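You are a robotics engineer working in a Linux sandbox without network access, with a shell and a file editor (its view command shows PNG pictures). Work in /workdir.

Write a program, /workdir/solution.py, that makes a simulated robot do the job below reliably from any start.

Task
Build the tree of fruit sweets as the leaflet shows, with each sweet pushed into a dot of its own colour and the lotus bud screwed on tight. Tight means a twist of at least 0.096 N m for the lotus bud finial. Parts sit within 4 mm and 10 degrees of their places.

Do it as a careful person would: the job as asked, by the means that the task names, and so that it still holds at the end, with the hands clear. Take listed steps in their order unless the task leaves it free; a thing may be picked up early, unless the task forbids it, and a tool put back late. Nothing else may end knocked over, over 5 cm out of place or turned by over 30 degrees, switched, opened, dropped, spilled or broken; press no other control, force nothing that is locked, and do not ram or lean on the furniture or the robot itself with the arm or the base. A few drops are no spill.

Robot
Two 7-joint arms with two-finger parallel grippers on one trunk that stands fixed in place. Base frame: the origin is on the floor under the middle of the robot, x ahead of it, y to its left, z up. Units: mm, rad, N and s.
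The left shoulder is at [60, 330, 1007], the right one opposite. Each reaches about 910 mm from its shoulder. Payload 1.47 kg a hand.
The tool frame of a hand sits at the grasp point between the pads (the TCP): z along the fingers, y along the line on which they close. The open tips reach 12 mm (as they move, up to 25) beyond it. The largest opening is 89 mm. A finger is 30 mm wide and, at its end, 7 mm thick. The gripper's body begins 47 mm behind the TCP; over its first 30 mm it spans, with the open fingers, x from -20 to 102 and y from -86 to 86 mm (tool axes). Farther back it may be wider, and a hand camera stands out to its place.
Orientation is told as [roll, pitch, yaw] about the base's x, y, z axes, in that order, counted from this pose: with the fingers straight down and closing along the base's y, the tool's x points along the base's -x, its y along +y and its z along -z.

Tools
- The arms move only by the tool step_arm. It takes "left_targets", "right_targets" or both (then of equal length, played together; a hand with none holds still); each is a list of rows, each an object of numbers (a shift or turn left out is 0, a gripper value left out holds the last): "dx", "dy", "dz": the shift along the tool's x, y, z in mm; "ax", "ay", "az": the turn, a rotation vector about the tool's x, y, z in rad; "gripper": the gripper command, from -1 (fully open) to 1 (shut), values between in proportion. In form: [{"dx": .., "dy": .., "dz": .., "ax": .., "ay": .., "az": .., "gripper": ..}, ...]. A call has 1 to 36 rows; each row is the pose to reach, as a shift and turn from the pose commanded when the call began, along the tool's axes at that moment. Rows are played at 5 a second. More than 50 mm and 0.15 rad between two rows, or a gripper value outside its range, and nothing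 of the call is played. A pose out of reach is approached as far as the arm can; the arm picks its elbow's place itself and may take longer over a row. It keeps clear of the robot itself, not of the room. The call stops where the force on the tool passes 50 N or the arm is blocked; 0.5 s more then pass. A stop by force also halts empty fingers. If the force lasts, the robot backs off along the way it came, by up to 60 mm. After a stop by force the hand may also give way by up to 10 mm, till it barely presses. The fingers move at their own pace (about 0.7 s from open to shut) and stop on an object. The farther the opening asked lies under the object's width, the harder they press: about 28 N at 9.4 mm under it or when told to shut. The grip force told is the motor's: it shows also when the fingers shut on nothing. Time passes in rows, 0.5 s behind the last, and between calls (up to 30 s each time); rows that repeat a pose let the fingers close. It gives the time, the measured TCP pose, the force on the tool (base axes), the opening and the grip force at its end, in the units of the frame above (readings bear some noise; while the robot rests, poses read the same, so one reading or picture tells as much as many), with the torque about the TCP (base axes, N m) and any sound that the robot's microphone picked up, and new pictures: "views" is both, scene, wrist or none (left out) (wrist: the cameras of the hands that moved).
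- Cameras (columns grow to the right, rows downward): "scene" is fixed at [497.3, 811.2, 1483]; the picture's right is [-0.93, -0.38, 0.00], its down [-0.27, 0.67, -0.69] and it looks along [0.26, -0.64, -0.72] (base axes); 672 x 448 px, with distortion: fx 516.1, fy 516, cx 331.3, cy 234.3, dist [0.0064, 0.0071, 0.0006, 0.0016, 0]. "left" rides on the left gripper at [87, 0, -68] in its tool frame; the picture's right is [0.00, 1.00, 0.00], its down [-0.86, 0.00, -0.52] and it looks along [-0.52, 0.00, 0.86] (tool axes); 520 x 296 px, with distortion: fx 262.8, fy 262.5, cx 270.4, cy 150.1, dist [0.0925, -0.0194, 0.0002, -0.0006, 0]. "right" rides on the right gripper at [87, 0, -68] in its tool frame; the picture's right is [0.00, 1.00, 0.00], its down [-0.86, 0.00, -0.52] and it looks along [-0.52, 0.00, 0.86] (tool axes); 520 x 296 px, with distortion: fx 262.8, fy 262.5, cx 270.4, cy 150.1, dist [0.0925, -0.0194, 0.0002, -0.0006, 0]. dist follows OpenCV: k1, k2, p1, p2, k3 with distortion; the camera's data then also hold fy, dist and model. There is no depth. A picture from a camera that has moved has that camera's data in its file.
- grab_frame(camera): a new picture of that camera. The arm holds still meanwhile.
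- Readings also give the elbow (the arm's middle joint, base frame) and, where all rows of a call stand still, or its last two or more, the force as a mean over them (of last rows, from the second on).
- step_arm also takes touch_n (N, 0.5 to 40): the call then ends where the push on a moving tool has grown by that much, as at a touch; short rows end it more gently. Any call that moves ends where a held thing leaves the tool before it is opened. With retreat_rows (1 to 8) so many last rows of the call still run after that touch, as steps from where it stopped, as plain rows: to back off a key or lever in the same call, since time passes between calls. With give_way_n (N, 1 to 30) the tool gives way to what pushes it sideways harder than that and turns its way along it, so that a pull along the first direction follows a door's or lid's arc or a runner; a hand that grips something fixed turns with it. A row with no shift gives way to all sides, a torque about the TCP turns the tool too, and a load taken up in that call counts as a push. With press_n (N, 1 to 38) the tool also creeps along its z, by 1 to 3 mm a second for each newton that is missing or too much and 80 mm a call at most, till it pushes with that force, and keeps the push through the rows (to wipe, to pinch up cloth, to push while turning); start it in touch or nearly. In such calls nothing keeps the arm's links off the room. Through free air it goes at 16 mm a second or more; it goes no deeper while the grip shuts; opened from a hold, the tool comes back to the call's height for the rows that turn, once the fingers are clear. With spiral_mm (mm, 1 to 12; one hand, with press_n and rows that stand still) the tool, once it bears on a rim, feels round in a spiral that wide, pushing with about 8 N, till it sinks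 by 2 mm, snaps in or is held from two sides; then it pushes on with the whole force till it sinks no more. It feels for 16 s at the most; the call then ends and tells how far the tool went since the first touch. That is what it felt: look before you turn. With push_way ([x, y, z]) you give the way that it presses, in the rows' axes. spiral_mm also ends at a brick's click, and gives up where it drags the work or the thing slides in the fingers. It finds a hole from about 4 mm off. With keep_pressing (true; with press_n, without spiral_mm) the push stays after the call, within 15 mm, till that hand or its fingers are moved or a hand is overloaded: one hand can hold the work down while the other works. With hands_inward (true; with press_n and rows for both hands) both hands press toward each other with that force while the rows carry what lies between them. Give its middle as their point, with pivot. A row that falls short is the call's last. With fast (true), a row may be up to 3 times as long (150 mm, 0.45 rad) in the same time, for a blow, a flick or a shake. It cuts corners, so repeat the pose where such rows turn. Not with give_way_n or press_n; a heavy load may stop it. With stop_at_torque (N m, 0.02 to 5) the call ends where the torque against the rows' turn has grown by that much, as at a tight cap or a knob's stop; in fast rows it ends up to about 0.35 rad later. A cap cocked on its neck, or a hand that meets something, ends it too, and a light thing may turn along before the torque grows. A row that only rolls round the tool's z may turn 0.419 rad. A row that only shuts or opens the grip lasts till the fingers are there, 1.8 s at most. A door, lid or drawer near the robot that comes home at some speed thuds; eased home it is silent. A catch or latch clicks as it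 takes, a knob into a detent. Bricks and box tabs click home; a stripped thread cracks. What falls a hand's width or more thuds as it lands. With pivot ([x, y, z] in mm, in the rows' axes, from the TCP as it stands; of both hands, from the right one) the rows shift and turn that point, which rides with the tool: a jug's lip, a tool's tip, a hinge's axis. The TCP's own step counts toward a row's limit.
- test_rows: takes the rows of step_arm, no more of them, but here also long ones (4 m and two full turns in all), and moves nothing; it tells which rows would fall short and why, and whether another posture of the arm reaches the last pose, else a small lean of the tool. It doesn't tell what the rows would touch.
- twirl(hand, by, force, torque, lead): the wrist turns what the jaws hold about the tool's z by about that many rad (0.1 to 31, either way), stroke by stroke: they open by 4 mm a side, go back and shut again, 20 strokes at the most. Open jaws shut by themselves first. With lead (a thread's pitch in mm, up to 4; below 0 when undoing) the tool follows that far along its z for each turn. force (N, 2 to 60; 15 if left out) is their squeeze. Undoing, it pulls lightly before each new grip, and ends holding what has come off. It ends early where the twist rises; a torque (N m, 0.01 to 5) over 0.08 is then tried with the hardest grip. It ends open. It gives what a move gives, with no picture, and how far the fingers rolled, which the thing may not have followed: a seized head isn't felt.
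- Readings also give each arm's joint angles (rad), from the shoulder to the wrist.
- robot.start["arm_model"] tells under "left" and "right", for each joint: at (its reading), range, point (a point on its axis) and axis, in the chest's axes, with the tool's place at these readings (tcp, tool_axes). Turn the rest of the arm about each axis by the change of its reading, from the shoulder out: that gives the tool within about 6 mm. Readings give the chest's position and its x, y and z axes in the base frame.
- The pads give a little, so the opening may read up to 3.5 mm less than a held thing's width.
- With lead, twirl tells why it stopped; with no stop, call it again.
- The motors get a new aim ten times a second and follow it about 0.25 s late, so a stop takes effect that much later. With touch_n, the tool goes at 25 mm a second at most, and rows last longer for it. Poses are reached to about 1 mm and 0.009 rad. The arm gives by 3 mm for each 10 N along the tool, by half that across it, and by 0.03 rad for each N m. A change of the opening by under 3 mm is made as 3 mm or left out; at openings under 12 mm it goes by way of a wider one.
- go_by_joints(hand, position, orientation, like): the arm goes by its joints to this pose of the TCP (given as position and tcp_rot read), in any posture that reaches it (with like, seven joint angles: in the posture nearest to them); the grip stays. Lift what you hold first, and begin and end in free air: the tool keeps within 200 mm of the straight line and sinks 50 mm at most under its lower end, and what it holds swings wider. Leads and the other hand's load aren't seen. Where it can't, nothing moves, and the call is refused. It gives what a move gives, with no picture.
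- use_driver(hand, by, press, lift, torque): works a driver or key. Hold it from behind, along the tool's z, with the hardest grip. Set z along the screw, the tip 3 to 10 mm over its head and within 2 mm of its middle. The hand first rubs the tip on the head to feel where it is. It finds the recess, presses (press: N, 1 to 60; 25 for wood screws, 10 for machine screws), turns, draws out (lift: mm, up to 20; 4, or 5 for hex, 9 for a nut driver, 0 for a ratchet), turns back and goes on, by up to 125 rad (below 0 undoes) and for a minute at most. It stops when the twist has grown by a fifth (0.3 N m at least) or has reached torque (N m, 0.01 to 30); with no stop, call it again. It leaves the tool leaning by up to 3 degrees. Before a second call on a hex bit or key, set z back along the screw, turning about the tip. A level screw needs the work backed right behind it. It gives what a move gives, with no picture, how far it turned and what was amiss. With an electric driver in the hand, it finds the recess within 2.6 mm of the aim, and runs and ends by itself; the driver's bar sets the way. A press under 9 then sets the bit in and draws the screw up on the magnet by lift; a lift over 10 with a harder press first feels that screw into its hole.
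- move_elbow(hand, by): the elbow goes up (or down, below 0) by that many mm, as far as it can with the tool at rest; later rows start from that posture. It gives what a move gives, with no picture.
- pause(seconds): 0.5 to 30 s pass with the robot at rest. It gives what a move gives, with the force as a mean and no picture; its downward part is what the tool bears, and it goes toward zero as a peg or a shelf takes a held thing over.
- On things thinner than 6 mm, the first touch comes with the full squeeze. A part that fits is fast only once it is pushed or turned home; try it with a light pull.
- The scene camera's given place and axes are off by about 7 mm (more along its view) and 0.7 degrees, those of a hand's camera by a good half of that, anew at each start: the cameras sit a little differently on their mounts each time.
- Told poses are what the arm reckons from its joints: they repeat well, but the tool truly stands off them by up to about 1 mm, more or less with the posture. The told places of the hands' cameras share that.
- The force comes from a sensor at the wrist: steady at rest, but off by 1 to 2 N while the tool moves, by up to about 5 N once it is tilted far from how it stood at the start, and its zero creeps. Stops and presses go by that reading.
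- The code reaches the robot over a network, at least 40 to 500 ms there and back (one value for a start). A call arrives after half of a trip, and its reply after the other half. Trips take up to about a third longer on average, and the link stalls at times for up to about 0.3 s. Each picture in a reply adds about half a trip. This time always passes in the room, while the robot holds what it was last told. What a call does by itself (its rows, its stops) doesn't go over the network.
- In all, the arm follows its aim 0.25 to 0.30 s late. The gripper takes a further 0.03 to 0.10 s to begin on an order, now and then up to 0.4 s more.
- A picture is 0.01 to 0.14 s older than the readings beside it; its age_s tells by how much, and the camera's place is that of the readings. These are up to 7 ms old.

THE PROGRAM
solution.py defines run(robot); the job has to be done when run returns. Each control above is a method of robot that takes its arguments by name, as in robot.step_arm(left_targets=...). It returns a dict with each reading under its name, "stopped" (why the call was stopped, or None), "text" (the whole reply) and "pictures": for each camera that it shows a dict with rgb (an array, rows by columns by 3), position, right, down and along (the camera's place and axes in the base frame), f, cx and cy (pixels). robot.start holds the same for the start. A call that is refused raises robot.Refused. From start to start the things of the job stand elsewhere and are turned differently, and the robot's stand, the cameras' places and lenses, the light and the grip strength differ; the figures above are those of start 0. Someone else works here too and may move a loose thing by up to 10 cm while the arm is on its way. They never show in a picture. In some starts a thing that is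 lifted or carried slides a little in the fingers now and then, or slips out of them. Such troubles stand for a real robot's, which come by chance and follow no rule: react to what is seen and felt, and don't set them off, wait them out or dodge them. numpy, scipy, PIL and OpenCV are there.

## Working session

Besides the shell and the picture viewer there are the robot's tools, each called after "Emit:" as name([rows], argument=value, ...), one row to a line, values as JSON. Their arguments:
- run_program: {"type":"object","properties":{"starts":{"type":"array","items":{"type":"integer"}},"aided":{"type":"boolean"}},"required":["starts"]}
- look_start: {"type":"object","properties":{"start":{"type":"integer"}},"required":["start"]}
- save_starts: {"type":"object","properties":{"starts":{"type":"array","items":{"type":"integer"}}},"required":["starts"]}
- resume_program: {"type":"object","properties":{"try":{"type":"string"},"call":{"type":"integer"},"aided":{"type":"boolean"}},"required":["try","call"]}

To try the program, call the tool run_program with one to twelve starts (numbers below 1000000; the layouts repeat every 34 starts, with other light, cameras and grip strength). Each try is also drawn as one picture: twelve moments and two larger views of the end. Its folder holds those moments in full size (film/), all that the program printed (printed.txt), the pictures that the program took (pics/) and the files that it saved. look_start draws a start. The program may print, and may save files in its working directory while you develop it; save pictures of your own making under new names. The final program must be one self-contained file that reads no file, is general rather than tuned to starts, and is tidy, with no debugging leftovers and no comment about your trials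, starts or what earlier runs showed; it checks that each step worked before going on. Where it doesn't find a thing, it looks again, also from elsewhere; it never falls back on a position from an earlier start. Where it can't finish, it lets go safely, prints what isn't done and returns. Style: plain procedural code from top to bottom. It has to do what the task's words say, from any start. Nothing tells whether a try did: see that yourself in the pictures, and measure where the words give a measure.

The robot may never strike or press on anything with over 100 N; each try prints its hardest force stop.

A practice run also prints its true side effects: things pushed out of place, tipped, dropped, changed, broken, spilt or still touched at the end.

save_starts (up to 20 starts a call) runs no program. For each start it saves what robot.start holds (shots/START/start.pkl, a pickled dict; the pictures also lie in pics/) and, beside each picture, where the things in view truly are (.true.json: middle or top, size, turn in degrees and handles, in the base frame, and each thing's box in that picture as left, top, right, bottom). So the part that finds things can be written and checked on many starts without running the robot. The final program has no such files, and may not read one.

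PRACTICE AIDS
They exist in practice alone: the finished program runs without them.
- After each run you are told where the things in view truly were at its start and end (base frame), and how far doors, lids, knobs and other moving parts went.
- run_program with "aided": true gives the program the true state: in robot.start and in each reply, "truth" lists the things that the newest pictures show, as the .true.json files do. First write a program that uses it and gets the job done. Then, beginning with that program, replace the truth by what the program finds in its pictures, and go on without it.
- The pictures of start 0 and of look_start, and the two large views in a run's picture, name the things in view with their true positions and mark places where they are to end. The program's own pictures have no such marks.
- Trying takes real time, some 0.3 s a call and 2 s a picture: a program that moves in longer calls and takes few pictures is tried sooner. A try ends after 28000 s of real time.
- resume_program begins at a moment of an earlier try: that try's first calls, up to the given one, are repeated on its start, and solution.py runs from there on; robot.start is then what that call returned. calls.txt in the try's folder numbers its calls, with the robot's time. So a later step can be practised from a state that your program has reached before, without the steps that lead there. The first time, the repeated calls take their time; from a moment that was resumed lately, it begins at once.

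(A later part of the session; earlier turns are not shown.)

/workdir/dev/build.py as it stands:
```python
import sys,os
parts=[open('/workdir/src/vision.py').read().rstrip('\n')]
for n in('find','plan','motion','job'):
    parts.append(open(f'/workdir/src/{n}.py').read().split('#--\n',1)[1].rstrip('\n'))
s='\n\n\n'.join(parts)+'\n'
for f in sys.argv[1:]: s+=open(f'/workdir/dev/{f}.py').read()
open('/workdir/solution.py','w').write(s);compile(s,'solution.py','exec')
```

```bash
cd /workdir && cat src/motion.py src/plan.py
```

```text
from plan import *
#--
# ---- Moving the hands

HANDS_DOWN = np.diag([-1.0, 1.0, -1.0])


class Stuck(Exception):
    """The job cannot go on."""


def tool_pose(job, hand):
    """The measured position and axes of a hand."""
    return (np.array(job.reply[hand + '_position'], float),
            Rotation.from_euler('xyz', job.reply[hand + '_tcp_rot']).as_matrix() @ HANDS_DOWN)


def opening_of(job, hand):
    return job.reply[hand + '_gripper_width']


def force_on(job, hand):
    return np.array(job.reply[hand + '_force'], float)


def aim_of(job, hand):
    """Position, heading and tilt that the hand was last sent to."""
    position, axes, wound = job.aims[hand]
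    return position, wound + wrap(np.arctan2(axes[0, 1], -axes[1, 1]) - wound), np.arctan2(axes[2, 0], -axes[2, 2])


def take_bearings(job, hand):
    """Aims a hand where it stands; with its fingers down, the last joint tells how far its heading is wound up."""
    position, axes = tool_pose(job, hand)
    job.aims[hand] = position, axes, bearing(hand, position) + job.reply[hand + '_joint angles'][6] * np.sign(SHOULDERS[hand][1])


def go(job, hand, *stops, step=45.0, opening=None, **options):
    """Moves a hand through poses (position, heading, tilt); False if the move was stopped."""
    path, last = [], aim_of(job, hand)
    for stop in stops:
        turn = np.hypot(stop[1] - last[1], stop[2] - last[2])
        count = int(max(np.linalg.norm(stop[0] - last[0]) / step, turn / 0.13)) + 1
        path += [[a + (b - a) * min(k / count, 1) for a, b in zip(last, stop)] for k in range(1, count + 2)]
        last = stop
    for first in range(0, len(path), 23):
        origin, axes, _ = job.aims[hand]
        rows = []
        for position, heading, tilt in path[first:first + 23]:
            change = np.r_[(position - origin) @ axes, Rotation.from_matrix(axes.T @ attitude(heading, tilt)).as_rotvec()]
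            rows.append(dict(zip(('dx', 'dy', 'dz', 'ax', 'ay', 'az'), map(float, change))))
        if opening is not None:
            rows[0]['gripper'] = 1 - 2 * opening / 89
        job.reply = job.robot.step_arm(**{hand + '_targets': rows}, **options)
        if job.holding and (opening_of(job, hand) < 4 or 'left the tool' in str(job.reply['stopped'])):
            job.holding = None
        reached, turned = tool_pose(job, hand)
        if job.reply['stopped'] or 'out of reach' in job.reply['text']:
            job.aims[hand] = reached, turned, min((row[1] for row in path), key=lambda its: np.linalg.norm(attitude(its, 0)[:, 1] - turned[:, 1]))
            return False
        sent = attitude(heading, tilt)
        job.aims[hand] = (position + reached) / 2, Rotation.from_matrix([sent, turned]).mean().as_matrix(), heading
    return True


def raised(stop, height):
    return stop[0] + height * UP, stop[1], stop[2]


def grip(job, hand, opening):
    job.reply = job.robot.step_arm(**{hand + '_targets': [{'gripper': 1 - 2 * opening / 89}]})


def fly(job, hand, stop, opening=None):
    """Takes an empty hand up, over everything on the table and down to a pose; False if it does not get there."""
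    start = aim_of(job, hand)
    lowest = min((gripper_hull(40) @ attitude(*end[1:])[2]).min() for end in (start, stop))
    level = max(max(solids(job)[:, 3].max(), TABLE + 80) + 18 - lowest, min(start[0][2], stop[0][2]))
    corners = [within_reach(hand, *raised(end, level - end[0][2])) for end in (start, stop) if end[0][2] < level - 3]
    if distance(start[0], stop[0]) < 12 and np.hypot(start[1] - stop[1], start[2] - stop[2]) < 0.2:
        corners = []
    return go(job, hand, *corners, stop, opening=opening)


def travel(job, hand, stop, opening):
    """Takes an empty hand to a pose once the other is out of the way; an arm whose wrist has flipped or falls short starts afresh."""
    *_, roll, bend, _ = job.reply[hand + '_joint angles']
    afresh = job.working != hand or abs(roll) > 1.6 or bend < -0.3
    for attempt in range(2):
        if job.working and (afresh or attempt):
            park(job, job.working)
        job.working = hand
        if fly(job, hand, stop, opening):
            return


def lift(job):
    """Lifts the held thing just free, and draws it out from under the tiers of the tree."""
    plan = job.holding
    position, heading, tilt = raised(aim_of(job, plan.hand), PIN + 6)
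    stops, load = [within_reach(plan.hand, position, heading, tilt)], plan.load @ attitude(heading, tilt).T + position
    for name in job.tree[1:]:
        centre = job.things[name][:3]
        overlap = radius_of(name) + 6 - distance(load[load[:, 2] < centre[2] + DISC], centre).min(initial=999)
        if overlap > 0 and len(stops) == 1:
            away = (load.mean(0) - centre) * [1, 1, 0]
            stops.append((position + overlap * away / np.linalg.norm(away), heading, tilt))
    go(job, plan.hand, *stops, step=7)


def haul(job, stop):
    """Carries the held thing to a pose, rising only as what lies under its way asks; False if it does not get there."""
    plan = job.holding
    if plan:
        lift(job)
    for attempt in range(2):
        if not job.holding:
            return False
        start, end = np.r_[aim_of(job, plan.hand)], np.r_[stop]
        corner, level, rows = (start + end) / 2, start[2], []
        if plan.kind not in SWEETS:
            corner[:3] = choose_route(job, plan, start[:3], end[:3])
        for first, last in ((start, corner), (corner, end)):
            leg = np.linspace(first, last, 2 + int(max(distance(first, last) / 25, *abs(last - first)[3:] / 0.3)))
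            needs = [safe_height(job, (row[:3], *row[3:]), 24) for row in leg]
            for row, need in zip(leg, np.maximum(needs[:-1], needs[1:])):
                if need > level:
                    rows += [(row, level), (row, need + 6)]
                    level = need + 6
            rows.append((last, level))
        go(job, plan.hand, *[within_reach(plan.hand, np.r_[row[:2], height], *row[3:]) for row, height in rows], stop, step=30)
        if job.holding and np.linalg.norm(tool_pose(job, plan.hand)[0] - stop[0]) < 12:
            return True
    return False


def park(job, hand):
    """Takes a hand back to its own side, out of the other's way, with the elbow up."""
    side = np.sign(SHOULDERS[hand][1])
    rest = SHOULDERS[hand] + [400, 200 * side, 40]
    heading = bearing(hand, rest)
    if job.working == hand:
        fly(job, hand, (rest, np.clip(aim_of(job, hand)[1], heading - 2, heading + 2), 0.0))
    with contextlib.suppress(job.robot.Refused):
        job.reply = job.robot.go_by_joints(hand=hand, position=rest.tolist(), orientation=[0.0, 0.0, wrap(heading + np.pi)],
                                           like=[-side * heading, 0.2, 0.0, 1.6, 0.0, 1.4, 0.0])
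    take_bearings(job, hand)
    job.working = None


def view_from(job, name, picture):
    view = make_view(picture, job.mounts[name], job.whites[name])
    view.fixed = name == 'scene'
    return view


def look(job, name):
    return view_from(job, name, job.robot.grab_frame(camera=name)['pictures'][name])


def lower(job, hand, stop, touch, step):
    """Lowers a hand to a pose by feel; gives by how much it stays above it."""
    go(job, hand, stop, step=step, touch_n=touch)
    return tool_pose(job, hand)[0][2] - stop[0][2]


def hover(job, plan, foot):
    travel(job, plan.hand, raised(tool_at(plan, foot[:3] + plan.aside, plan.pick, plan.lean), plan.hover), plan.opening)


def take(job, plan, foot):
    """Brings the open fingers round a thing and shuts them; if they do not get it, they open and rise again."""
    stop, beside = (tool_at(plan, foot[:3] + shift, plan.pick, plan.lean) for shift in (0, plan.aside))
    if go(job, plan.hand, raised(beside, plan.hover - 22), step=20) and lower(job, plan.hand, beside, 5, 5) < max(2.5, plan.bite - 4):
        if plan.aside.any():
            go(job, plan.hand, stop, step=4, touch_n=5)
        grip(job, plan.hand, 0)
        if plan.width - 4.5 < opening_of(job, plan.hand) < plan.opening - 6:
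            plan.load = (plan.shape + foot[:3] - stop[0]) @ attitude(*stop[1:])
            job.holding = plan
        if plan.aside.any():
            go(job, plan.hand, raised(beside, 4), step=6)
    if not job.holding:
        let_go(job, plan)
    return job.holding is not None


def let_go(job, plan):
    job.holding = None
    grip(job, plan.hand, plan.opening)
    go(job, plan.hand, within_reach(plan.hand, *raised(aim_of(job, plan.hand), plan.hover)), step=25)


def set_down(job, plan, berth):
    """Carries the held thing to a place on the table and lets go of it where it touches."""
    stop = tool_at(plan, np.r_[berth[:2], TABLE], plan.put)
    haul(job, raised(stop, plan.hover))
    for push in range(2):
        position, heading, tilt = aim_of(job, plan.hand)
        if not job.holding or lower(job, plan.hand, (np.r_[position[:2], stop[0][2] - 12], heading, tilt), 5, 3) < 30:
            break
    let_go(job, plan)


def put_away(job):
    """Sets the held thing down on the nearest free place as it was taken; an upright sweet is tipped off its pin."""
    plan = job.holding
    plan.tilt += 0.5 if plan.kind in SWEETS and not plan.lean else -plan.lean
    plan.lean = 0.0
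    berth = free_place(job, plan.hand, aim_of(job, plan.hand)[0], radius_of(plan.kind) + 30)
    plan.put = best_heading(plan, berth + 5 * UP, solids(job))[1]
    set_down(job, plan, berth)


def feel_seat(job, plan, stop, home, rim, touch, step):
    """Lowers the held thing by feel, following the push of a chamfer; gives by how much it stays above a pose.

    The bud may be on its thread at any height: that shows by the tier's weight when it is lifted.
    """
    hand, free = plan.hand, force_on(job, plan.hand)
    for push in range(3):
        short = lower(job, hand, raised(stop, -9), touch, step) - 9
        if short < home or not job.holding:
            break
        sideways = (force_on(job, hand) - free) * [1, 1, 0]
        go(job, hand, raised(aim_of(job, hand), 3))
        if plan.kind == 'bud' and force_on(job, hand)[2] < free[2] - 0.65:
            lower(job, hand, raised(stop, -9), touch, 1.2)
            return 0.0
        if short > rim - 1.5 or push == 2:
            break
        stop, step = (stop[0] + sideways / max(1, np.linalg.norm(sideways) / 1.2), *stop[1:]), 1.2
        go(job, hand, raised(stop, short + 3))
    return short


def settle(job, plan, seat, depth, touch):
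    """Lowers the held thing until it is home; where it stops early, it tries the places and turns beside the seat.

    A thing that has slid down in the fingers stops early even in its seat. So the second try lands beside the seat
    for sure, and from then on home is told by the way down from that rim; a light tier tips under a pin and shortens it.
    """
    outward = (seat - job.things[job.tree[-1]][:3]) * [1, 1, 0] + heading_vector(plan.put + np.pi / 2)
    near, far = (place(ring(radius, count=count) * [1.3, 1, 1], np.r_[0, 0, 0, plan.put]) for radius, count in ((2.3, 6), (4.5, 12)))
    shifts = np.vstack([np.zeros(3), 8 * outward / np.linalg.norm(outward), np.zeros(3), near, np.zeros((2, 3)), far])
    home, rim, above = 2.6, depth, depth + 20
    for index, shift in enumerate(shifts):
        stop = tool_at(plan, seat + shift, plan.put + {9: 0.1, 10: -0.1}.get(index, 0))
        go(job, plan.hand, raised(stop, above), step=15)
        short = feel_seat(job, plan, stop, home, rim, touch, 1.2 if index else 2)
        if short < home or not job.holding:
            return short > -7.5 and job.holding is not None
        if index == 0:
            above = short + depth + 4
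        if index == 1:
            home, rim = max(home, short - (5.5 if plan.kind in SWEETS else depth - 2.6)), short
        go(job, plan.hand, raised(aim_of(job, plan.hand), max(0, above - short - 3)), step=6)
    return False
from find import *
#--
# ---- Planning grasps, places and routes

SHOULDERS = {'left': np.array([60.0, 330.0, 1007.0]), 'right': np.array([60.0, -330.0, 1007.0])}
HANDS = tuple(SHOULDERS)
BERTHS = {'small tier': 164, 'bud': 138}
CAMERA_PLACE, CAMERA_AXIS = np.array([87.0, 0.0, -68.0]), np.array([-0.52, 0.0, 0.86])
ARM_SPAN, WRIST_OFFSET, WRIST_LENGTH = 636.0, 76.0, 247.0
AROUND = np.array(sorted(np.arange(-2.4, 2.41, 0.15), key=abs))


def bearing(hand, point):
    away = point[:3] - SHOULDERS[hand]
    return np.arctan2(away[1], away[0])


def attitude(heading, tilt):
    """Tool axes with the camera's side facing the heading and the fingers leaning that way by the tilt."""
    ahead = heading_vector(heading)
    x, z = ahead * np.cos(tilt) + UP * np.sin(tilt), ahead * np.sin(tilt) - UP * np.cos(tilt)
    return np.column_stack([x, np.cross(z, x), z])


def stretch(hand, position, axes):
    """How far the wrist has to be from the shoulder for this pose of the tool."""
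    x, y, z = (SHOULDERS[hand] - position) @ axes
    return np.hypot(np.hypot(x, y) - WRIST_OFFSET, z + WRIST_LENGTH)


def within_reach(hand, position, heading, tilt):
    """The same pose, drawn toward the shoulder as far as it has to be."""
    back = -heading_vector(bearing(hand, position))
    pull = next((pull for pull in range(0, 400, 4) if stretch(hand, position + pull * back, attitude(heading, tilt)) < ARM_SPAN + 3), 0)
    return position + pull * back, heading, tilt


def tip_length(opening):
    return np.sqrt(55 ** 2 - (opening / 2 - 9) ** 2) - 30


@functools.cache
def gripper_hull(opening):
    """Points on the fingers, their links, the palm and the camera, in the tool's axes."""
    side, tip = opening / 2, tip_length(opening)
    boxes = [((-15, 15), (side, side + 7), (tip - 17, tip)), ((-15, 15), (side, side + 11), (tip - 36, tip - 18)),
             ((-17, 17), (side, side + 20), (tip - 48, tip - 46)), ((-20, 20), (8, side + 42), (tip - 68, tip - 62)),
             ((-42, 42), (4, 56), (-78, -77)), ((-48, -47), (4, 45), (-240, -90)), ((55, 103), (4, 46), (-48, -47))]
    half = np.vstack([list(itertools.product(*[np.linspace(low, high, 1 + int(np.ceil((high - low - 1) / 12))) for low, high in box]))
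                      for box in boxes])
    return np.vstack([half, half * [1, -1, 1]])


def safe_height(job, stop, margin):
    """The lowest height for this pose at which the hand and its load clear everything by a margin."""
    plan, obstacles = job.holding, solids(job)
    body = np.vstack([gripper_hull(plan.width), plan.load]) if plan else gripper_hull(89)
    points = body @ attitude(*stop[1:]).T + stop[0] * [1, 1, 0]
    beneath = distance(points[:, None], obstacles) < obstacles[:, 2] + margin
    return (np.where(beneath, obstacles[:, 3], TABLE + 29) - points[:, 2:]).max() + margin


def grasp_of(kind):
    """How a thing is held: how high above its foot, how far below that the fingers may reach, and how wide it is there."""
    radius = radius_of(kind)
    if kind in SWEETS:
        waist = SWEETS[kind].waist
        sizes, profile = (waist, waist - 2.2, 2 * radius, 11, 60), ((-PIN, 0), *SWEETS[kind].profile)
    elif kind in TIERS:
        sizes, profile = (40, 19, 2 * TIERS[kind].post, 22, 70), [(0, radius * share) for share in (0.25, 0.5, 0.75, 1)]
    elif kind == 'pedestal':
        sizes, profile = (PLATE_HEIGHT + 7, 5.5, 17, 21, 55), PEDESTAL
    else:
        sizes, profile = (22, 14, 2 * radius, 17, 65), BUD
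    height, depth, width, play, hover = sizes
    return SimpleNamespace(kind=kind, height=height, depth=depth, bed=depth, width=width, opening=width + play, hover=hover,
                           lean=0.0, aside=np.zeros(3), shape=lathe(profile, 24))


def new_plan(grasp, hand, tilt):
    """A grasp by a hand at a tilt, with the finger tips as deep as they may be where it picks and where it puts."""
    across = np.arange(-8, 8.1, 0.5)
    depths = np.min([(room - 15 * abs(np.sin(its)) - across * np.sin(its)) / max(np.cos(its), 0.1)
                     for room, its in ((grasp.depth, tilt), (grasp.bed, tilt - grasp.lean))], 0).clip(max=22)
    best = (depths - 0.02 * across ** 2).argmax()
    return SimpleNamespace(**vars(grasp), hand=hand, tilt=tilt, bite=depths[best], cost=np.inf,
                           hold=np.array([across[best], 0.0, tip_length(grasp.width) - depths[best]]))


def tool_at(plan, foot, heading, lean=0.0):
    """The pose of the hand (position, heading, tilt) that holds a thing whose foot is here."""
    return foot[:3] + plan.height * UP - attitude(heading, plan.tilt - lean) @ plan.hold, heading, plan.tilt - lean


def pose_cost(plan, foot, heading, obstacles, lean=0.0):
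    """How awkward it is for a hand to hold a thing whose foot is here."""
    position, _, tilt = tool_at(plan, foot, heading, lean)
    axes, turned = attitude(heading, tilt), abs(heading - bearing(plan.hand, foot))
    span = max(stretch(plan.hand, position + rise * UP, axes) for rise in (0, plan.hover))
    if span > ARM_SPAN or turned > (2.41 if tilt < 0.8 else 1.21):
        return np.inf
    hull = gripper_hull(plan.opening)
    points, tips = hull @ axes.T + position, hull[:, 2] > tip_length(plan.opening) - 37
    obstacles = obstacles[distance(obstacles, position) < 280 + obstacles[:, 2]]
    gaps = np.max([distance(points[:, None], obstacles) - obstacles[:, 2], points[:, 2:] - obstacles[:, 3], obstacles[:, 4] - points[:, 2:]], 0)
    gap = np.where(tips[:, None] & (obstacles[:, 3] < points[tips, 2].min() + 1), 50, gaps).min()
    return 0.25 * turned + 0.02 * max(0, span - ARM_SPAN + 20) + 0.03 * max(0, 7 - gap) ** 2 if gap > -1 else np.inf


def best_heading(plan, foot, obstacles, headings=None):
    """Cost and heading of the best way to hold a thing whose foot is here."""
    headings = bearing(plan.hand, foot) + AROUND if headings is None else headings
    costs = [pose_cost(plan, foot, heading, obstacles) for heading in headings]
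    return min(costs), headings[np.argmin(costs)]


def plan_move(hands, kind, source, target, obstacles, picks=None, turns=None):
    """The hand, tilt and headings that carry an upright thing best from one foot point to another.

    picks limits the headings at the source, turns the angles by which the thing may be turned on the way.
    """
    best = SimpleNamespace(cost=np.inf)
    for tilt, hand in itertools.product(np.arange(0, 1.0, 0.08), hands):
        if 2 * tilt > best.cost:
            break
        plan = new_plan(grasp_of(kind), hand, tilt)
        starts = bearing(hand, source) + AROUND if picks is None else picks
        costs = sorted((2 * tilt + pose_cost(plan, source, heading, obstacles), heading) for heading in starts)
        for cost, pick in costs[:1 if turns is None else 20]:
            if cost < best.cost:
                more, put = best_heading(plan, target, obstacles, None if turns is None else pick + turns)
                if cost + more < best.cost:
                    best, plan.cost, plan.pick, plan.put = plan, cost + more, pick, put
    return best


def pick_cost(job, plan):
    """How awkward it is to get at a fallen thing: from above or else, under a tier, from the side."""
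    cost = pose_cost(plan, plan.source, plan.pick, solids(job), plan.lean)
    if cost < np.inf or plan.kind in TIERS:
        return cost
    plan.aside = -30 * np.sign(plan.tilt - plan.lean) * heading_vector(plan.pick)
    return 3 + sum(pose_cost(plan, plan.source + share * plan.aside, plan.pick, solids(job, overhang=share < 1), plan.lean)
                   for share in (0, 0.5, 1)) / 2


def plan_fallen(job, kind, foot, turn, dots):
    """The best way to pick up a thing that leans or lies: to stand it up or, failing that, to lay it in a handier place.

    The fingers close across its axis, so that a change of the hand's tilt changes its lean by as much.
    """
    axis, obstacles, best = turn.apply(UP), solids(job), SimpleNamespace(cost=np.inf)
    way, lean = np.arctan2(axis[1], axis[0]), np.arccos(np.clip(axis[2], -1, 1))
    skews = [None] if kind in TIERS else [None, *sorted(np.arange(-6, 7) / 4, key=abs)]
    for skew, hand, side in itertools.product(skews, HANDS, (1, -1)):
        grasp, off = grasp_of(kind), (side < 0) * np.pi + (skew or 0)
        source = foot + grasp.height * (axis - UP)
        pick = bearing(hand, source) + wrap(way + off - bearing(hand, source))
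        grasp.shape = turn.apply(grasp.shape) + foot - source
        grasp.bed = np.inf if kind in TIERS else grasp.width / 2 - 2
        berths = [(None, free_place(job, 'left' if kind == 'large tier' else hand, source, radius_of(kind) + room)) for room in (20, 70)]
        if skew is None:
            grasp.lean, grasp.depth = side * lean, grasp.depth + 3
            targets, penalty = [(dot, position_of(job, dot)) for dot in dots] or berths, 0
        else:
            grasp.lean, grasp.depth = side * min(lean - 1.4, 1) * (lean > (3 if skew else 2)), grasp.bed
            grasp.opening = min(88, round(2 * abs(grasp.shape @ heading_vector(pick + np.pi / 2)).max()) + 12)
            targets, penalty = [(None, berth + (grasp.width / 2 - grasp.height) * UP) for _, berth in berths], 6 + 4 * abs(skew)
        for first in np.arange(-0.6, 1.2, 0.1):
            plan = new_plan(grasp, hand, first + grasp.lean)
            cost = penalty + 0.3 * abs(first) + 0.3 * max(0, 8 - plan.bite) + 4 * max(0, plan.tilt - 1.5)
            if cost < best.cost and plan.bite > 2 and -0.55 < plan.tilt < 1.75:
                plan.source, plan.pick = source, pick
                cost += pick_cost(job, plan)
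                for dot, target in targets if cost < best.cost else ():
                    ends = None if skew is None else bearing(hand, target) + wrap(off + np.array([0, 0.8, -0.8]))
                    more, put = best_heading(plan, target, obstacles, ends)
                    if cost + more < best.cost:
                        best, plan.cost, plan.put, plan.target, plan.dot = plan, cost + more, put, target, dot
    return best


def footprints(job, without=()):
    """What stands on the table as x, y and radius."""
    found = [(*pose[:2], radius_of(name)) for name, pose in job.things.items() if name not in ('block', *without)]
    return np.array(found + [(x, y, 31) for x, y, _ in place(HOLES, job.things['block'])])


def room_at(points, prints):
    return (distance(points[..., None, :], prints) - prints[:, 2]).min(-1)


def table_spots(job, radius, step=8):
    """Places for a thing of this radius within the part of the table that the things at the start showed to be there."""
    spots, prints = table_grid(step).reshape(-1, 3), job.layout
    return spots[(spots[:, 0] - radius > (prints[:, 0] - prints[:, 2]).min()) & (spots[:, 0] + radius < prints[:, 0].max() + 40)
                 & (spots[:, 1] > prints[:, 1].min() - 130) & (spots[:, 1] < prints[:, 1].max() + 130)]


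def free_place(job, hand, near, radius, prints=None):
    """A free place for a thing of this radius, near to a point and in easy reach of a hand."""
    spots = table_spots(job, min(radius, 100))
    room = room_at(spots, footprints(job) if prints is None else prints) - max(radius, 30)
    far = np.maximum(distance(spots, SHOULDERS[hand]) - 660, 0)
    return spots[(distance(spots, near) + 4 * far - 20 * np.minimum(room, 22)).argmin()]


def choose_site(job):
    """A place for the tree that both arms reach, with room to work around it."""
    spots = table_spots(job, 55)
    spots = spots[distance(spots, SHOULDERS['left']) < 625]
    needs = {'large tier': 178, 'medium tier': 190}
    short = sum(np.maximum(need - distance(spots, job.things[name]), 0) for name, need in needs.items())
    short += np.maximum(134 - room_at(spots, footprints(job, job.things)), 0)
    crowded = sum(distance(spots, job.things[name]) < need for name, need in BERTHS.items())
    way = distance(spots, SHOULDERS['right']) + 0.2 * distance(spots, job.things['pedestal'])
    return spots[(way + 8 * short + 120 * crowded).argmin()]


def choose_route(job, plan, start, end):
    """A corner by way of which a part goes over bare table, as far as that can be."""
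    prints, shoulder = footprints(job, [plan.kind, *job.tree]), SHOULDERS[plan.hand]
    corners = table_spots(job, 55, 12)
    corners = np.vstack([corners[(distance(corners, (start + end) / 2) < 130)
                                 & (distance(corners, shoulder) < max(distance(start, shoulder), 640))], (start + end) / 2])
    share = np.linspace(0.15, 1, 12)[:, None, None]
    room = np.minimum(*[room_at(foot + share * (corners - foot), prints).min(0) for foot in (start, end)]) - radius_of(plan.kind)
    return corners[(np.minimum(room, 15) - 0.05 * (distance(corners, start) + distance(corners, end))).argmax()]
```

```bash
cd /workdir && cat src/vision.py; cat dev/inject.py dev/d2.py
```

```text
"""Builds the tree of fruit sweets in the leaflet's order: pedestal, three tiers each with its sweets, lotus bud.

Things are found by their colours and measured by their outlines with the hand cameras. Everything is lowered home by
feel and checked before the next step; what slips is looked for and stood up again. Units are mm, rad and N.
"""
import contextlib
import functools
import itertools
from types import SimpleNamespace

import cv2
import numpy as np
from scipy.optimize import least_squares
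from scipy.spatial.transform import Rotation


# ---- Cameras and colours

TABLE = 720.0
UP = np.array([0.0, 0.0, 1.0])
THIRD = 2 * np.pi / 3
HUES = {'purple': (-85, -8), 'pink': (-85, -1), 'red': (-1, 19), 'orange': (19, 38), 'yellow': (38, 62),
        'green': (66, 135)}
TINTS = {'purple': (0.55, 0.18, 0.53), 'pink': (1.7, 0.85, 1.15), 'red': (1.2, 0.2, 0.05), 'orange': (1.5, 0.85, 0.1),
         'yellow': (1.5, 1.2, 0.1), 'green': (0.43, 0.74, 0.12), 'grey': (1.0, 1.0, 1.0)}


def wrap(angle, period=2 * np.pi):
    return (angle + period / 2) % period - period / 2


def distance(a, b):
    return np.linalg.norm(np.asarray(a)[..., :2] - np.asarray(b)[..., :2], axis=-1)


def heading_vector(angle):
    return np.stack([np.cos(angle), np.sin(angle), np.zeros_like(angle)], -1)


def ring(radius, height=0.0, count=48, phase=0.0):
    return radius * heading_vector(phase + np.arange(count) * 2 * np.pi / count) + height * UP


def lathe(profile, count=48):
    return np.vstack([ring(radius, height, count, height) for height, radius in profile])


def camera(picture, mount):
    u, _, v = np.linalg.svd(np.array([picture['right'], picture['down'], picture['along']], float).T)
    axes = u @ v
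    return SimpleNamespace(picture=picture, origin=np.array(picture['position']) + axes @ mount[:3],
                           axes=axes @ Rotation.from_rotvec(mount[3:]).as_matrix())


def project(view, points):
    """Pixels of points in the base frame; what lies behind or far beside the camera lands outside the picture."""
    picture = view.picture
    local = (np.asarray(points, float) - view.origin) @ view.axes
    depth = np.maximum(local[..., 2], 1e-3)
    x, y = np.clip(local[..., 0] / depth, -1.5, 1.5), np.clip(local[..., 1] / depth, -1.5, 1.5)
    k1, k2, p1, p2, k3 = picture['dist']
    r2 = np.minimum(x * x + y * y, 2.0)
    gain = 1 + r2 * (k1 + r2 * (k2 + r2 * k3))
    return np.stack([picture['f'] * (x * gain + 2 * p1 * x * y + p2 * (r2 + 2 * x * x)) + picture['cx'],
                     picture['fy'] * (y * gain + 2 * p2 * x * y + p1 * (r2 + 2 * y * y)) + picture['cy']], -1)


def well_in_view(view, point, margin=25):
    rows, columns = view.picture['rgb'].shape[:2]
    column, row = project(view, point)
    return margin < column < columns - margin and margin < row < rows - margin


def sample(image, pixels, outside=0.0):
    return cv2.remap(image, pixels.astype(np.float32), None, cv2.INTER_LINEAR, borderValue=(outside,) * 3)


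def table_grid(step, height=TABLE):
    return np.stack(np.meshgrid(np.arange(480, 980, step), np.arange(-520, 780, step), [height], indexing='ij'), -1)[:, :, 0]


def table_white(picture):
    """The colour of the bare grey table in this camera, however dark or bright its pictures are."""
    colours = sample(picture['rgb'], project(camera(picture, np.zeros(6)), table_grid(10)[5:40])).reshape(-1, 3)
    dullest = colours.min(1)
    return np.median(colours[(dullest > 0.65 * colours.max(1)) & (dullest > 0.45 * np.percentile(dullest[dullest > 0], 70))], 0)


def make_view(picture, mount, white):
    view = camera(picture, mount)
    levels = np.float32(picture['rgb'] / white)
    unclipped = np.where(picture['rgb'] > 250, np.float32(1.12 * 255 / white.min()), levels)
    view.rgb = cv2.GaussianBlur(levels, (0, 0), 0.7)
    hue, saturation, value = cv2.split(cv2.cvtColor(cv2.GaussianBlur(unclipped, (0, 0), 0.7), cv2.COLOR_RGB2HSV))
    hue = (hue + 120) % 360 - 120
    chroma = value * saturation
    vivid = (saturation > 0.3) & (chroma > 0.13)
    masks = {name: vivid & (hue >= low) & (hue < high) for name, (low, high) in HUES.items()}
    dusky = value < np.where(hue < -42, 1.25, 0.45 - 0.012 * hue)
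    masks['purple'] &= dusky
    masks['pink'] &= ~dusky
    filled = cv2.morphologyEx(value, cv2.MORPH_CLOSE, np.ones((13, 13), np.uint8))
    masks['hole'] = cv2.dilate(np.uint8((value < 0.7 * filled) & (filled > 0.8)), np.ones((7, 7), np.uint8))
    masks['grey'] = (saturation < 0.3) & (value > 0.4)
    masks['fruit'] = vivid & ~masks['green']
    masks['gold'] = vivid & (hue > 30) & (hue < 62)
    masks['lit'] = (hue < 19) | (hue > 66) | (chroma > 0.3)
    masks['pale'] = saturation < 0.76
    masks['wood'] = masks['pale'] & (saturation > 0.3) & (hue > 22) & (hue < 56)
    view.masks = {name: mask.astype(np.float32) for name, mask in masks.items()}
    return view


def contrast(inside, outside):
    """Channel weights that tell two colours apart whatever gloss or grey is added to them."""
    weights = np.subtract(TINTS[inside], TINTS[outside])
    weights -= weights.mean()
    return weights / (weights @ weights)


def outline_shift(view, cloud, weights, span, rough=0.4):
    """How far (pixels) the outline of a convex body lies from that of the cloud; None if it is not clearly seen."""
    field = view.rgb @ np.float32(weights)
    normals = ring(1, count=40)[:, :2]
    pixels = project(view, cloud)
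    rim = pixels[(pixels @ normals.T).argmax(0)]
    design = np.c_[normals, np.ones(len(normals))]
    scale = view.picture['f'] / max((cloud.mean(0) - view.origin) @ view.axes[:, 2], 30)
    shift, tolerance = np.zeros(2), 0.5 + rough * scale
    for reach in (span * scale + 2, span * scale / 2 + 2, 1.5 * scale + 2):
        steps = np.arange(-reach, reach, 0.5)
        profiles = sample(field, rim[:, None] + shift + steps[:, None] * normals[:, None], np.nan)
        fall = np.nan_to_num(profiles[:, :-3] - profiles[:, 3:])
        peak = fall.max(1)
        near = abs(np.arange(fall.shape[1]) - fall.argmax(1)[:, None]) < 6
        share = np.maximum(fall - 0.5 * peak[:, None], 0) * near + 1e-9
        offsets = share @ (steps[:-3] + 0.75) / share.sum(1)
        strong = (peak > max(0.05, 0.25 * np.percentile(peak, 75))) & np.isfinite(profiles).all(1)
        if strong.mean() < 0.6:
            return None
        fit = np.zeros(3)
        for width in (reach, reach / 2, reach / 4 + 0.3, tolerance, tolerance):
            trust = strong / (1 + ((offsets - design @ fit) / width) ** 2) ** 2
            fit = np.linalg.solve(design.T * trust @ design + np.diag([1e-3, 1e-3, 1]), design.T * trust @ offsets)
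        shift += fit[:2]
    agree = strong & (abs(offsets - design @ fit) < tolerance)
    return shift if agree.mean() > 0.62 and abs(fit[2]) < 0.8 + 1.2 * scale else None


# ---- development: lets things go on purpose, to practise the recovery
DEV.skip, DEV.done, DEV.rng = set(), {}, None
_go, _recover, _free = go, recover, free_dots
def go(job, hand, *stops, step=45.0, **options):
    plan = job.holding
    if DEV.rng is None and 'bud' in job.things: DEV.rng = np.random.default_rng(int(job.things['bud'][0] * 10 + job.things['bud'][1]))
    if plan and step == 30 and not hasattr(plan, 'source') and not hasattr(plan, 'tossed'):
        plan.tossed = True
        count = DEV.done.get(plan.kind, 0)
        if count < (2 if plan.kind in SWEETS else 1) and DEV.rng.random() < DROPS.get(plan.kind, DROPS['sweet']):
            DEV.done[plan.kind] = count + 1
            robot = job.robot
            def step_arm(**kw):
                rows = kw[hand + '_targets']; k = int(DEV.rng.integers(0, len(rows)) * DROPS['share'])
                rows = rows[:k + 3]; rows[k]['gripper'] = 1 - 2 * (plan.width + 16) / 89
                robot.step_arm(**{hand + '_targets': rows})
                r = dict(robot.step_arm(**{hand + '_targets': [{'dz': 0.0}] * 3})); r['stopped'] = 'the held thing left the tool'
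                print('INJECT', plan.kind, k, r[hand + '_position'])
                return r
            job.robot = SimpleNamespace(step_arm=step_arm)
            try: return _go(job, hand, *stops, step=step, **options)
            finally: job.robot = robot
    return _go(job, hand, *stops, step=step, **options)
def free_dots(job, name, colours=SWEETS):
    return [d for d in _free(job, name, colours) if d not in DEV.skip]
def recover(job, plan):
    try: _recover(job, plan)
    except Stuck as trouble:
        if plan.kind not in SWEETS: raise
        print('! ', trouble)
        if job.holding: put_away(job)
        DEV.skip.add(max(free_dots(job, job.tree[-1], [plan.kind]), key=lambda dot: distance(position_of(job, dot), SHOULDERS['right'])))

DROPS = {'large tier': 0, 'medium tier': 0, 'small tier': 0, 'bud': 0, 'pedestal': 0, 'sweet': 0, 'share': 1.0}
_settle = settle
def settle(job, plan, seat, depth, touch):
    if not hasattr(plan, 'source') and plan.kind not in DEV.done and DEV.rng.random() < (0.4 if plan.kind in SWEETS else 0.35):
        DEV.done[plan.kind] = 1
        height = DEV.rng.uniform(4, depth + 5)
        stop = tool_at(plan, seat, plan.put)
        go(job, plan.hand, raised(stop, depth + 20), step=15)
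        lower(job, plan.hand, raised(stop, height), touch, 2)
        grip(job, plan.hand, plan.width + 10)
        job.holding = None
        print('INJECT', plan.kind, round(height, 1))
        return False
    return _settle(job, plan, seat, depth, touch)
```

```bash
cd /workdir && cat src/find.py
```

```text
from vision import *
#--
# ---- The things of the job, and finding them in a view

PLATE_HEIGHT, PLATE_RADIUS = 52.0, 67.0
DISC, POST, PEG, DOT = 15.0, 60.0, 13.0, 14.0
TIERS = {
    'large tier': SimpleNamespace(radius=100, post=20, ring=82, phase=0, dots=('yellow', 'red') * 3),
    'medium tier': SimpleNamespace(radius=70, post=20, ring=52.5, phase=np.pi / 6, dots=('orange', 'purple') * 3),
    'small tier': SimpleNamespace(radius=50, post=12.5, ring=34, phase=0, dots=('pink',) * 3)}
SWEETS = {
    'red': SimpleNamespace(name='chilli', waist=10, profile=((8, 8.1), (13, 8), (21, 7), (31, 4.5), (39, 1.5))),
    'yellow': SimpleNamespace(name='mango', waist=13, profile=((0, 4), (3, 7.5), (8, 9.8), (13, 10.5), (19, 9.8), (27, 6.5), (33, 1))),
    'orange': SimpleNamespace(name='orange', waist=11, profile=((0, 4), (2, 7.5), (6, 10.8), (11, 12), (16, 10.8), (20, 7.5), (22.5, 3))),
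    'purple': SimpleNamespace(name='mangosteen', waist=11.5, profile=((0, 4), (2, 7.7), (6, 11), (11.5, 12.3), (17, 11), (21, 7.5))),
    'pink': SimpleNamespace(name='rose apple', waist=8, profile=((0, 6), (2, 9.3), (7, 10.8), (14, 9.8), (23, 6.8), (28, 2.5)))}
BUD = ((0, 12), (12, 12), (22, 14.3), (35, 9.5), (48, 0.3))
RESTING_LEANS = {'red': (0, 91), 'yellow': (0, 88, 106), 'orange': (0, 62, 90, 134), 'purple': (0, 62, 90, 134, 180),
                 'pink': (0, 93, 106), 'bud': (0, 86)}
PEDESTAL = ((1, 66.3), (PLATE_HEIGHT, 64.3))
GOLD_ON_GREY = (1.4, 0.0, -0.85)
BLOCK_TOP, PITCH, PIN, CALYX = 22.0, 44.0, 14.0, 3.3
HOLES = np.array([(PITCH * i, PITCH * j, BLOCK_TOP) for i in (-1, 0, 1) for j in (-2, -1, 0, 1, 2)])


def place(points, pose):
    """Points of a thing in the base frame; a pose is x, y, z of its foot and its turn about the vertical."""
    return points @ Rotation.from_rotvec(pose[3] * UP).as_matrix().T + pose[:3]


def dots_of(name):
    tier = TIERS[name]
    return ring(tier.ring, DISC, len(tier.dots), tier.phase)


def position_of(job, spot):
    """Where a sweet stands in a hole of the block or on a dot of a tier."""
    name, index = spot
    return place((HOLES if name == 'block' else dots_of(name))[index], job.things[name])


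def radius_of(kind):
    if kind in SWEETS:
        return max(radius for _, radius in SWEETS[kind].profile)
    return TIERS[kind].radius if kind in TIERS else PLATE_RADIUS if kind == 'pedestal' else 14.3


def solids(job, without=(), overhang=False):
    """The table and everything on it as upright cylinders: x, y, radius, top and, if overhangs count, bottom."""
    found = [(0, 0, 2000, TABLE, 0)]
    for name, pose in job.things.items():
        if name in without:
            continue
        if name == 'block':
            found += [(x, y, 31, z, 0) for x, y, z in place(HOLES, pose)]
            continue
        if name in TIERS:
            shape = ((radius_of(name), DISC), (TIERS[name].post, POST), (11, POST + PEG))
        elif name == 'pedestal':
            shape = ((radius_of(name), PLATE_HEIGHT), (11, PLATE_HEIGHT + PEG))
        else:
            shape = ((radius_of(name), 35), (8, 48))
        found += [(*pose[:2], radius, pose[2] + height, pose[2]) for radius, height in shape]
    for spot, colour in job.sweets.items():
        if spot not in without:
            x, y, z = position_of(job, spot)
            found += [(x, y, radius_of(colour), z + 20, z), (x, y, 7, z + SWEETS[colour].profile[-1][0] + 2, z)]
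    return np.array(found) * [1, 1, 1, 1, overhang]


def best_match(view, pattern, height, turns, allowed=None, step=3.0):
    """Score and pose at which a pattern, a list of colours with points at one height, agrees best with a view."""
    grid = table_grid(step, height)
    rows, columns = grid.shape[:2]
    maps = [np.pad(sample(view.masks[colour], project(view, grid + points[0, 2] * UP)), 50)
            for colour, points in pattern]
    best = (0.0, None)
    for turn in turns:
        score = 1.0 if allowed is None else allowed(grid)
        for seen, (_, points) in zip(maps, pattern):
            cells = 50 + np.round(place(points, np.array([0, 0, 0, turn]))[:, :2] / step).astype(int)
            score = score * (0.02 + sum(seen[i:i + rows, j:j + columns] for i, j in cells) / len(cells))
        score = cv2.GaussianBlur(score ** (1 / len(pattern)), (0, 0), 1.0)
        i, j = np.unravel_index(score.argmax(), score.shape)
        if score[i, j] > best[0]:
            best = (score[i, j], np.array([*grid[i, j], turn]))
    return best


def pattern_of(job, name):
    """The colours by which a thing is known, and the turns that have to be tried."""
    if name in TIERS:
        tier, count = TIERS[name], len(TIERS[name].dots)
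        marks = [(colour, np.vstack([dot + ring(9, count=4) for dot, its in zip(dots_of(name), tier.dots) if its == colour]))
                 for colour in dict.fromkeys(tier.dots)]
        leaf = ring(tier.ring + 6, DISC, count, tier.phase + np.pi / count)
        return marks + [('green', leaf)], np.arange(-THIRD / 2, THIRD / 2, 6 / tier.ring)
    if name == 'pedestal':
        return [('gold', ring(60, PLATE_HEIGHT, 16)), ('gold', ring(35, PLATE_HEIGHT, 8)), ('gold', ring(60, 0, 16)),
                ('grey', ring(73, PLATE_HEIGHT, 16))], [0.0]
    if name == 'bud':
        return [('gold', ring(5, z, 4)) for z in (8, 22, 34)] + [('grey', ring(32, 22, 12))] * 2, [0.0]
    gaps = np.array([(PITCH * i, PITCH * j, BLOCK_TOP) for i in (-0.5, 0.5) for j in (-1.5, -0.5, 0.5, 1.5)])
    if not job.sweets:
        return [('fruit', (HOLES[:, None] + ring(5, 11, 3)).reshape(-1, 3)), ('grey', gaps)], np.arange(-1.57, 1.57, 0.06)
    kinds = np.array([job.sweets.get(('block', index), 'hole') for index in range(len(HOLES))])
    marks = [(kind, (HOLES[kinds == kind, None] + (ring(0, 0, 1) if kind == 'hole' else ring(5, 11, 3))).reshape(-1, 3)) for kind in set(kinds)]
    return marks + [('grey', gaps)], np.arange(0, 2 * np.pi, 0.05)


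def marks_of(job, name):
    """The outlines by which a thing is measured: a point of it, the body round that point, its contrast and roughness."""
    if name in TIERS:
        return [(dot, np.vstack([ring(DOT)] + [lathe(SWEETS[colour].profile)] * ((name, index) in job.sweets)), contrast(colour, 'green'), 0.4)
                for index, (dot, colour) in enumerate(zip(dots_of(name), TIERS[name].dots))]
    if name == 'block':
        return [(HOLES[index], lathe(SWEETS[colour].profile), contrast(colour, 'grey'), 0.5)
                for (owner, index), colour in job.sweets.items() if owner == 'block']
    if name == 'pedestal':
        return [(PLATE_HEIGHT * UP, lathe(PEDESTAL) - PLATE_HEIGHT * UP, GOLD_ON_GREY, 1.1)]
    return [(22 * UP, lathe(BUD) - 22 * UP, GOLD_ON_GREY, 0.7)]


def sightings(job, view, name, pose, span):
    """Points of a thing with the pixels at which they are seen."""
    seen = []
    for point, body, weights, rough in marks_of(job, name):
        shift = outline_shift(view, body + place(point, pose), weights, span, rough)
        if shift is not None:
            seen.append((point, project(view, place(point, pose)) + shift))
    return seen


def measure(job, view, name, pose):
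    """The exact pose of a thing that stands near this pose, and whether enough of the marks in view agree on it."""
    for span in (5, 2.5):
        seen = sightings(job, view, name, pose, span)
        if not seen:
            return pose, False
        points, pixels = map(np.array, zip(*seen))
        changed = lambda change: pose + [change[0], change[1], 0, change[2] / 100]
        fit = least_squares(lambda change: np.r_[(project(view, place(points, changed(change))) - pixels).ravel(),
                                                 change * [0.02, 0.02, 0.3]], np.zeros(3), loss='soft_l1', f_scale=0.5)
        pose, agreed = changed(fit.x), (np.hypot(*fit.fun[:-3].reshape(-1, 2).T) < 2.5).sum()
    in_view = sum(well_in_view(view, place(point, pose)) for point, *_ in marks_of(job, name))
    return pose, agreed >= (2 if name in TIERS else max(1, 0.45 * in_view)) and (name != 'block' or colours_agree(job, view, pose))


def peg_turn(view, pose):
    """The turn of the pedestal's three-sided peg, from the edges between its bright top and its dark sides."""
    brightness = np.log(view.rgb.sum(-1) + 0.1)
    along = np.linspace(-6.5, 6.5, 12)
    shifts = np.array([(x, y, 0) for x in np.arange(-2.5, 2.6, 0.5) for y in np.arange(-2.5, 2.6, 0.5)])
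    top = pose[:3] + (PLATE_HEIGHT + PEG) * UP + shifts[:, None]
    steps = []
    for turn in np.radians(np.arange(360)):
        edge = top + along[:, None] * heading_vector(turn + np.pi / 2)
        inner, outer = (sample(brightness, project(view, edge - depth * heading_vector(turn))) for depth in (3.7, 5.6))
        steps.append(np.sort(inner - outer)[:, :9].mean(1))
    score = np.reshape(steps, (3, 120, -1)).sum(0).max(1)
    return wrap(np.radians(score.argmax()), THIRD), score.max()


def sweet_colours(view, pose):
    """For each hole of the block, how much of each colour stands in it."""
    pixels = project(view, place(HOLES, pose)[:, None] + np.vstack([ring(radius, 11, 12) for radius in (3, 6, 9)]))
    return np.stack([sample(view.masks[colour], pixels).mean(1) for colour in SWEETS], 1)


def colours_agree(job, view, pose):
    """Whether most sweets in view show their own colours, as they would not if the block stood one hole aside."""
    votes = sweet_colours(view, pose)
    right = [list(SWEETS)[votes[index].argmax()] == colour
             for (name, index), colour in job.sweets.items() if name == 'block' and votes[index].max() > 0.1]
    return sum(right) > 0.6 * len(right)


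def hole_cover(job, view, spot, colour):
    """1 if a sweet's colour, or its green calyx amid that colour, is seen over a hole; -1 if the dark hole is seen; else 0."""
    foot = position_of(job, spot)
    hole, rim = (project(view, foot + points)[None] for points in (np.vstack([ring(1, count=8), ring(2.5, count=8)]), ring(8, count=16)))
    own, green, around = (sample(view.masks[its], pixels).mean() for its, pixels in ((colour, hole), ('green', hole), (colour, rim)))
    inner, outer = (np.median(sample(view.rgb, pixels).max(-1)) for pixels in (hole, rim))
    if own > 0.6 or (own + green > 0.6 and around > 0.4 and inner > 0.8 * outer):
        return 1
    return -1 if around > 0.85 and inner < 0.65 * outer else 0


def painted(view, shapes):
    """A picture of convex bodies, each given as its height, its value and points of it, painted from the table up."""
    canvas = np.zeros(view.rgb.shape[:2], np.float32)
    for _, value, cloud in sorted(shapes, key=lambda shape: shape[0]):
        cv2.fillConvexPoly(canvas, cv2.convexHull(project(view, cloud).round().astype(np.int32)), value)
    return canvas


def accounted_for(job, view):
    """The pixels that show gold or sweet colours of things whose places are known."""
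    shapes = []
    for name, pose in job.things.items():
        if name in TIERS:
            tier = TIERS[name]
            shapes += [(pose[2], 1, pose[:3] + lathe(((0, tier.radius), (DISC, tier.radius)))),
                       (pose[2] + 1, 0, pose[:3] + ring(tier.radius - 6, DISC)),
                       (pose[2] + 3, 1, pose[:3] + lathe(((DISC, tier.post + 1), (POST, tier.post + 1), (POST + PEG, 9))))]
            shapes += [(pose[2] + 2, 1, place(dot + ring(DOT + 1), pose)) for dot in dots_of(name)]
        elif name != 'block':
            shapes.append((pose[2], 1, pose[:3] + lathe(BUD if name == 'bud' else PEDESTAL)))
    for spot, colour in job.sweets.items():
        foot = position_of(job, spot)
        shapes.append((foot[2], 1, foot + lathe(SWEETS[colour].profile) * [1.15, 1.15, 1.05]))
    return cv2.dilate(painted(view, shapes), np.ones((15, 15) if view.fixed else (5, 5), np.uint8)) > 0


def loose_pattern(kind):
    """The coloured points of a tier, the bud or a sweet in its own axes, and a point in the middle of its first colour."""
    if kind in TIERS:
        tier, dots = TIERS[kind], dots_of(kind)
        marks = [(colour, np.vstack([dot + ring(DOT - 1, count=6) for dot, its in zip(dots, tier.dots) if its == colour]))
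                 for colour in dict.fromkeys(tier.dots)]
        return marks + [('green', ring(tier.ring + 6, DISC, len(dots), tier.phase + np.pi / len(dots)))], dots[0]
    if kind == 'bud':
        return [('gold', lathe(BUD, 12))], 22 * UP
    return [(kind, lathe(SWEETS[kind].profile, 10)), ('wood', lathe([(-height, 0.8) for height in (3, 6, 9, 12)], 3))], SWEETS[kind].waist * UP


def patches(view, colour):
    """The pixels of a colour without tinted shadows; a pin is told from a body of like hue by its paleness."""
    shown = view.masks[colour] * view.masks['lit']
    if colour == 'wood':
        return cv2.morphologyEx(shown, cv2.MORPH_OPEN, np.ones((3, 3), np.uint8)) > 0
    body = cv2.morphologyEx(shown, cv2.MORPH_CLOSE, np.ones((5, 5), np.uint8))
    width = 7 if colour in ('yellow', 'orange') else 3
    return cv2.morphologyEx(body, cv2.MORPH_OPEN, cv2.getStructuringElement(cv2.MORPH_ELLIPSE, (width, width))) > 0


def stray_map(job, view, kind):
    """How much of a loose thing's first colour lies round each pixel that no known thing accounts for."""
    return cv2.blur(np.float32(patches(view, loose_pattern(kind)[0][0][0]) & ~accounted_for(job, view)), (9, 9))


def gap_map(view, colour, undecided):
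    """How far each pixel lies outside (above 0) or inside the patches of a colour; not a number where that says nothing."""
    shown = patches(view, colour)
    outside, inside = (cv2.distanceTransform(np.uint8(mask), cv2.DIST_L2, 3) for mask in (~shown, shown))
    return np.where(undecided(shown), np.nan, outside - inside + 0.8).astype(np.float32)


def resting_places(job, step):
    """Points just above every surface on which a small thing can lie."""
    cells = table_grid(step, 11.0).reshape(-1, 3)
    cells = cells[cells[:, 0] < job.layout[:, 0].max() + 130]
    return np.vstack([cells[distance(cells, solid) < solid[2]] + solid[3] * UP for solid in solids(job) if solid[2] > 19])


def turns_of(poses):
    return Rotation.from_rotvec(poses[:, 3:] * [1, 1, 0]) * Rotation.from_rotvec(poses[:, 3:] * UP)


def at_rest(job, kind, poses):
    """The nearest poses (a point of the thing, its lean as a rotation vector, its spin) in which a loose thing can stay."""
    lean, (pattern, anchor) = np.linalg.norm(poses[:, 3:5], axis=1), loose_pattern(kind)
    if kind in TIERS:
        return np.c_[poses[:, :3], poses[:, 3:5] * np.minimum(1, 1.4 / (lean + 1e-9))[:, None], poses[:, 5]]
    leans, beds = np.radians(RESTING_LEANS[kind]), np.array([solid for solid in solids(job) if solid[2] > 19])
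    body = np.vstack([points for _, points in pattern]) - anchor
    heights = [(body @ [np.sin(its), 0, -np.cos(its)]).max() + CALYX * (its > 3) if its else anchor[2] for its in leans]
    rest = abs(lean[:, None] - leans).argmin(1)
    tops = np.where(distance(poses[:, None], beds) < beds[:, 2], beds[:, 3], 0) + np.take(heights, rest)[:, None]
    height = np.take_along_axis(tops, abs(tops - poses[:, 2:3]).argmin(1)[:, None], 1)
    return np.c_[poses[:, :2], height, poses[:, 3:5] * (leans[rest] / (lean + 1e-9))[:, None], np.zeros(len(poses))]


def fit_loose(job, views, kind, near):
    """Score, foot point and turn of a thing that lies near a place, by keeping the best of many poses and varying them."""
    pattern, anchor = loose_pattern(kind)
    normals, random = ring(1, count=16)[:, :2], np.random.default_rng(0)
    covers = [painted(view, [(top, top, ring(radius + 1, top) + [x, y, 0]) for x, y, radius, top, _ in solids(job)[1:]]) for view in views]
    gaps = [[gap_map(view, colour, lambda shown: patches(view, kind) & ~shown if colour == 'wood' else accounted_for(job, view) & shown)
             for view in views] for colour, _ in pattern]

    def scores(poses, spread):
        shares = []
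        for maps, (colour, points) in zip(gaps, pattern):
            cloud = (points - anchor) @ turns_of(poses).as_matrix().swapaxes(1, 2) + poses[:, None, :3]
            pixels = np.array([project(view, cloud) for view in views])
            misses = np.array([np.where(sample(cover, its) > cloud[..., 2] + 14, np.nan, sample(gap, its, np.nan))
                               for gap, cover, its in zip(maps, covers, pixels)])
            if kind in TIERS or colour == 'wood':
                misses = np.maximum(misses, 0)
            else:
                misses = np.take_along_axis(misses, (pixels @ normals.T).argmax(2), 2)
            share = (np.nan_to_num(1 / (1 + (misses / spread) ** 2)).mean((0, 2)) + 0.05) / (np.isfinite(misses).mean((0, 2)) + 0.15)
            shares.append(0.55 + 0.45 * share if colour == 'wood' else share)
        return np.prod(shares, 0) ** (1 / len(shares) if kind in TIERS else 1)

    places = resting_places(job, 5 if kind in TIERS else 2)
    places = places[distance(places, near) < 25 + 1.6 * radius_of(kind)]
    weights = sum(sample(stray_map(job, view, kind), project(view, places)[None])[0] for view in views) ** 3.0 + 1e-4
    poses = np.c_[random.choice(places, 6000, p=weights / weights.sum()), random.uniform(-2.4, 2.4, (6000, 3)) * [1, 1, 1.31]]
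    if kind in TIERS:
        poses = poses * [1, 1, 1, 0.12, 0.12, 1]
    size = radius_of(kind) + 14
    for spread in np.geomspace(0.1 * size + 2, 0.4, 16):
        poses = at_rest(job, kind, poses)
        score = scores(poses, spread + 1.2)
        best = poses[score.argsort()[-50:]]
        poses = np.vstack([best, best.repeat(24, 0) + random.normal(0, spread, (1200, 6)) * [0.6, 0.6, 0.6, *[1 / size] * 3]])
    turn = turns_of(best)[-1]
    return score.max(), best[-1, :3] - turn.apply(anchor), turn
```

```bash
cd /workdir && python dev/build.py wrap inject d2 && python -m pyflakes solution.py 2>&1 | head; wc -l solution.py
```

```text
python3.13: No module named pyflakes
1542 solution.py
```

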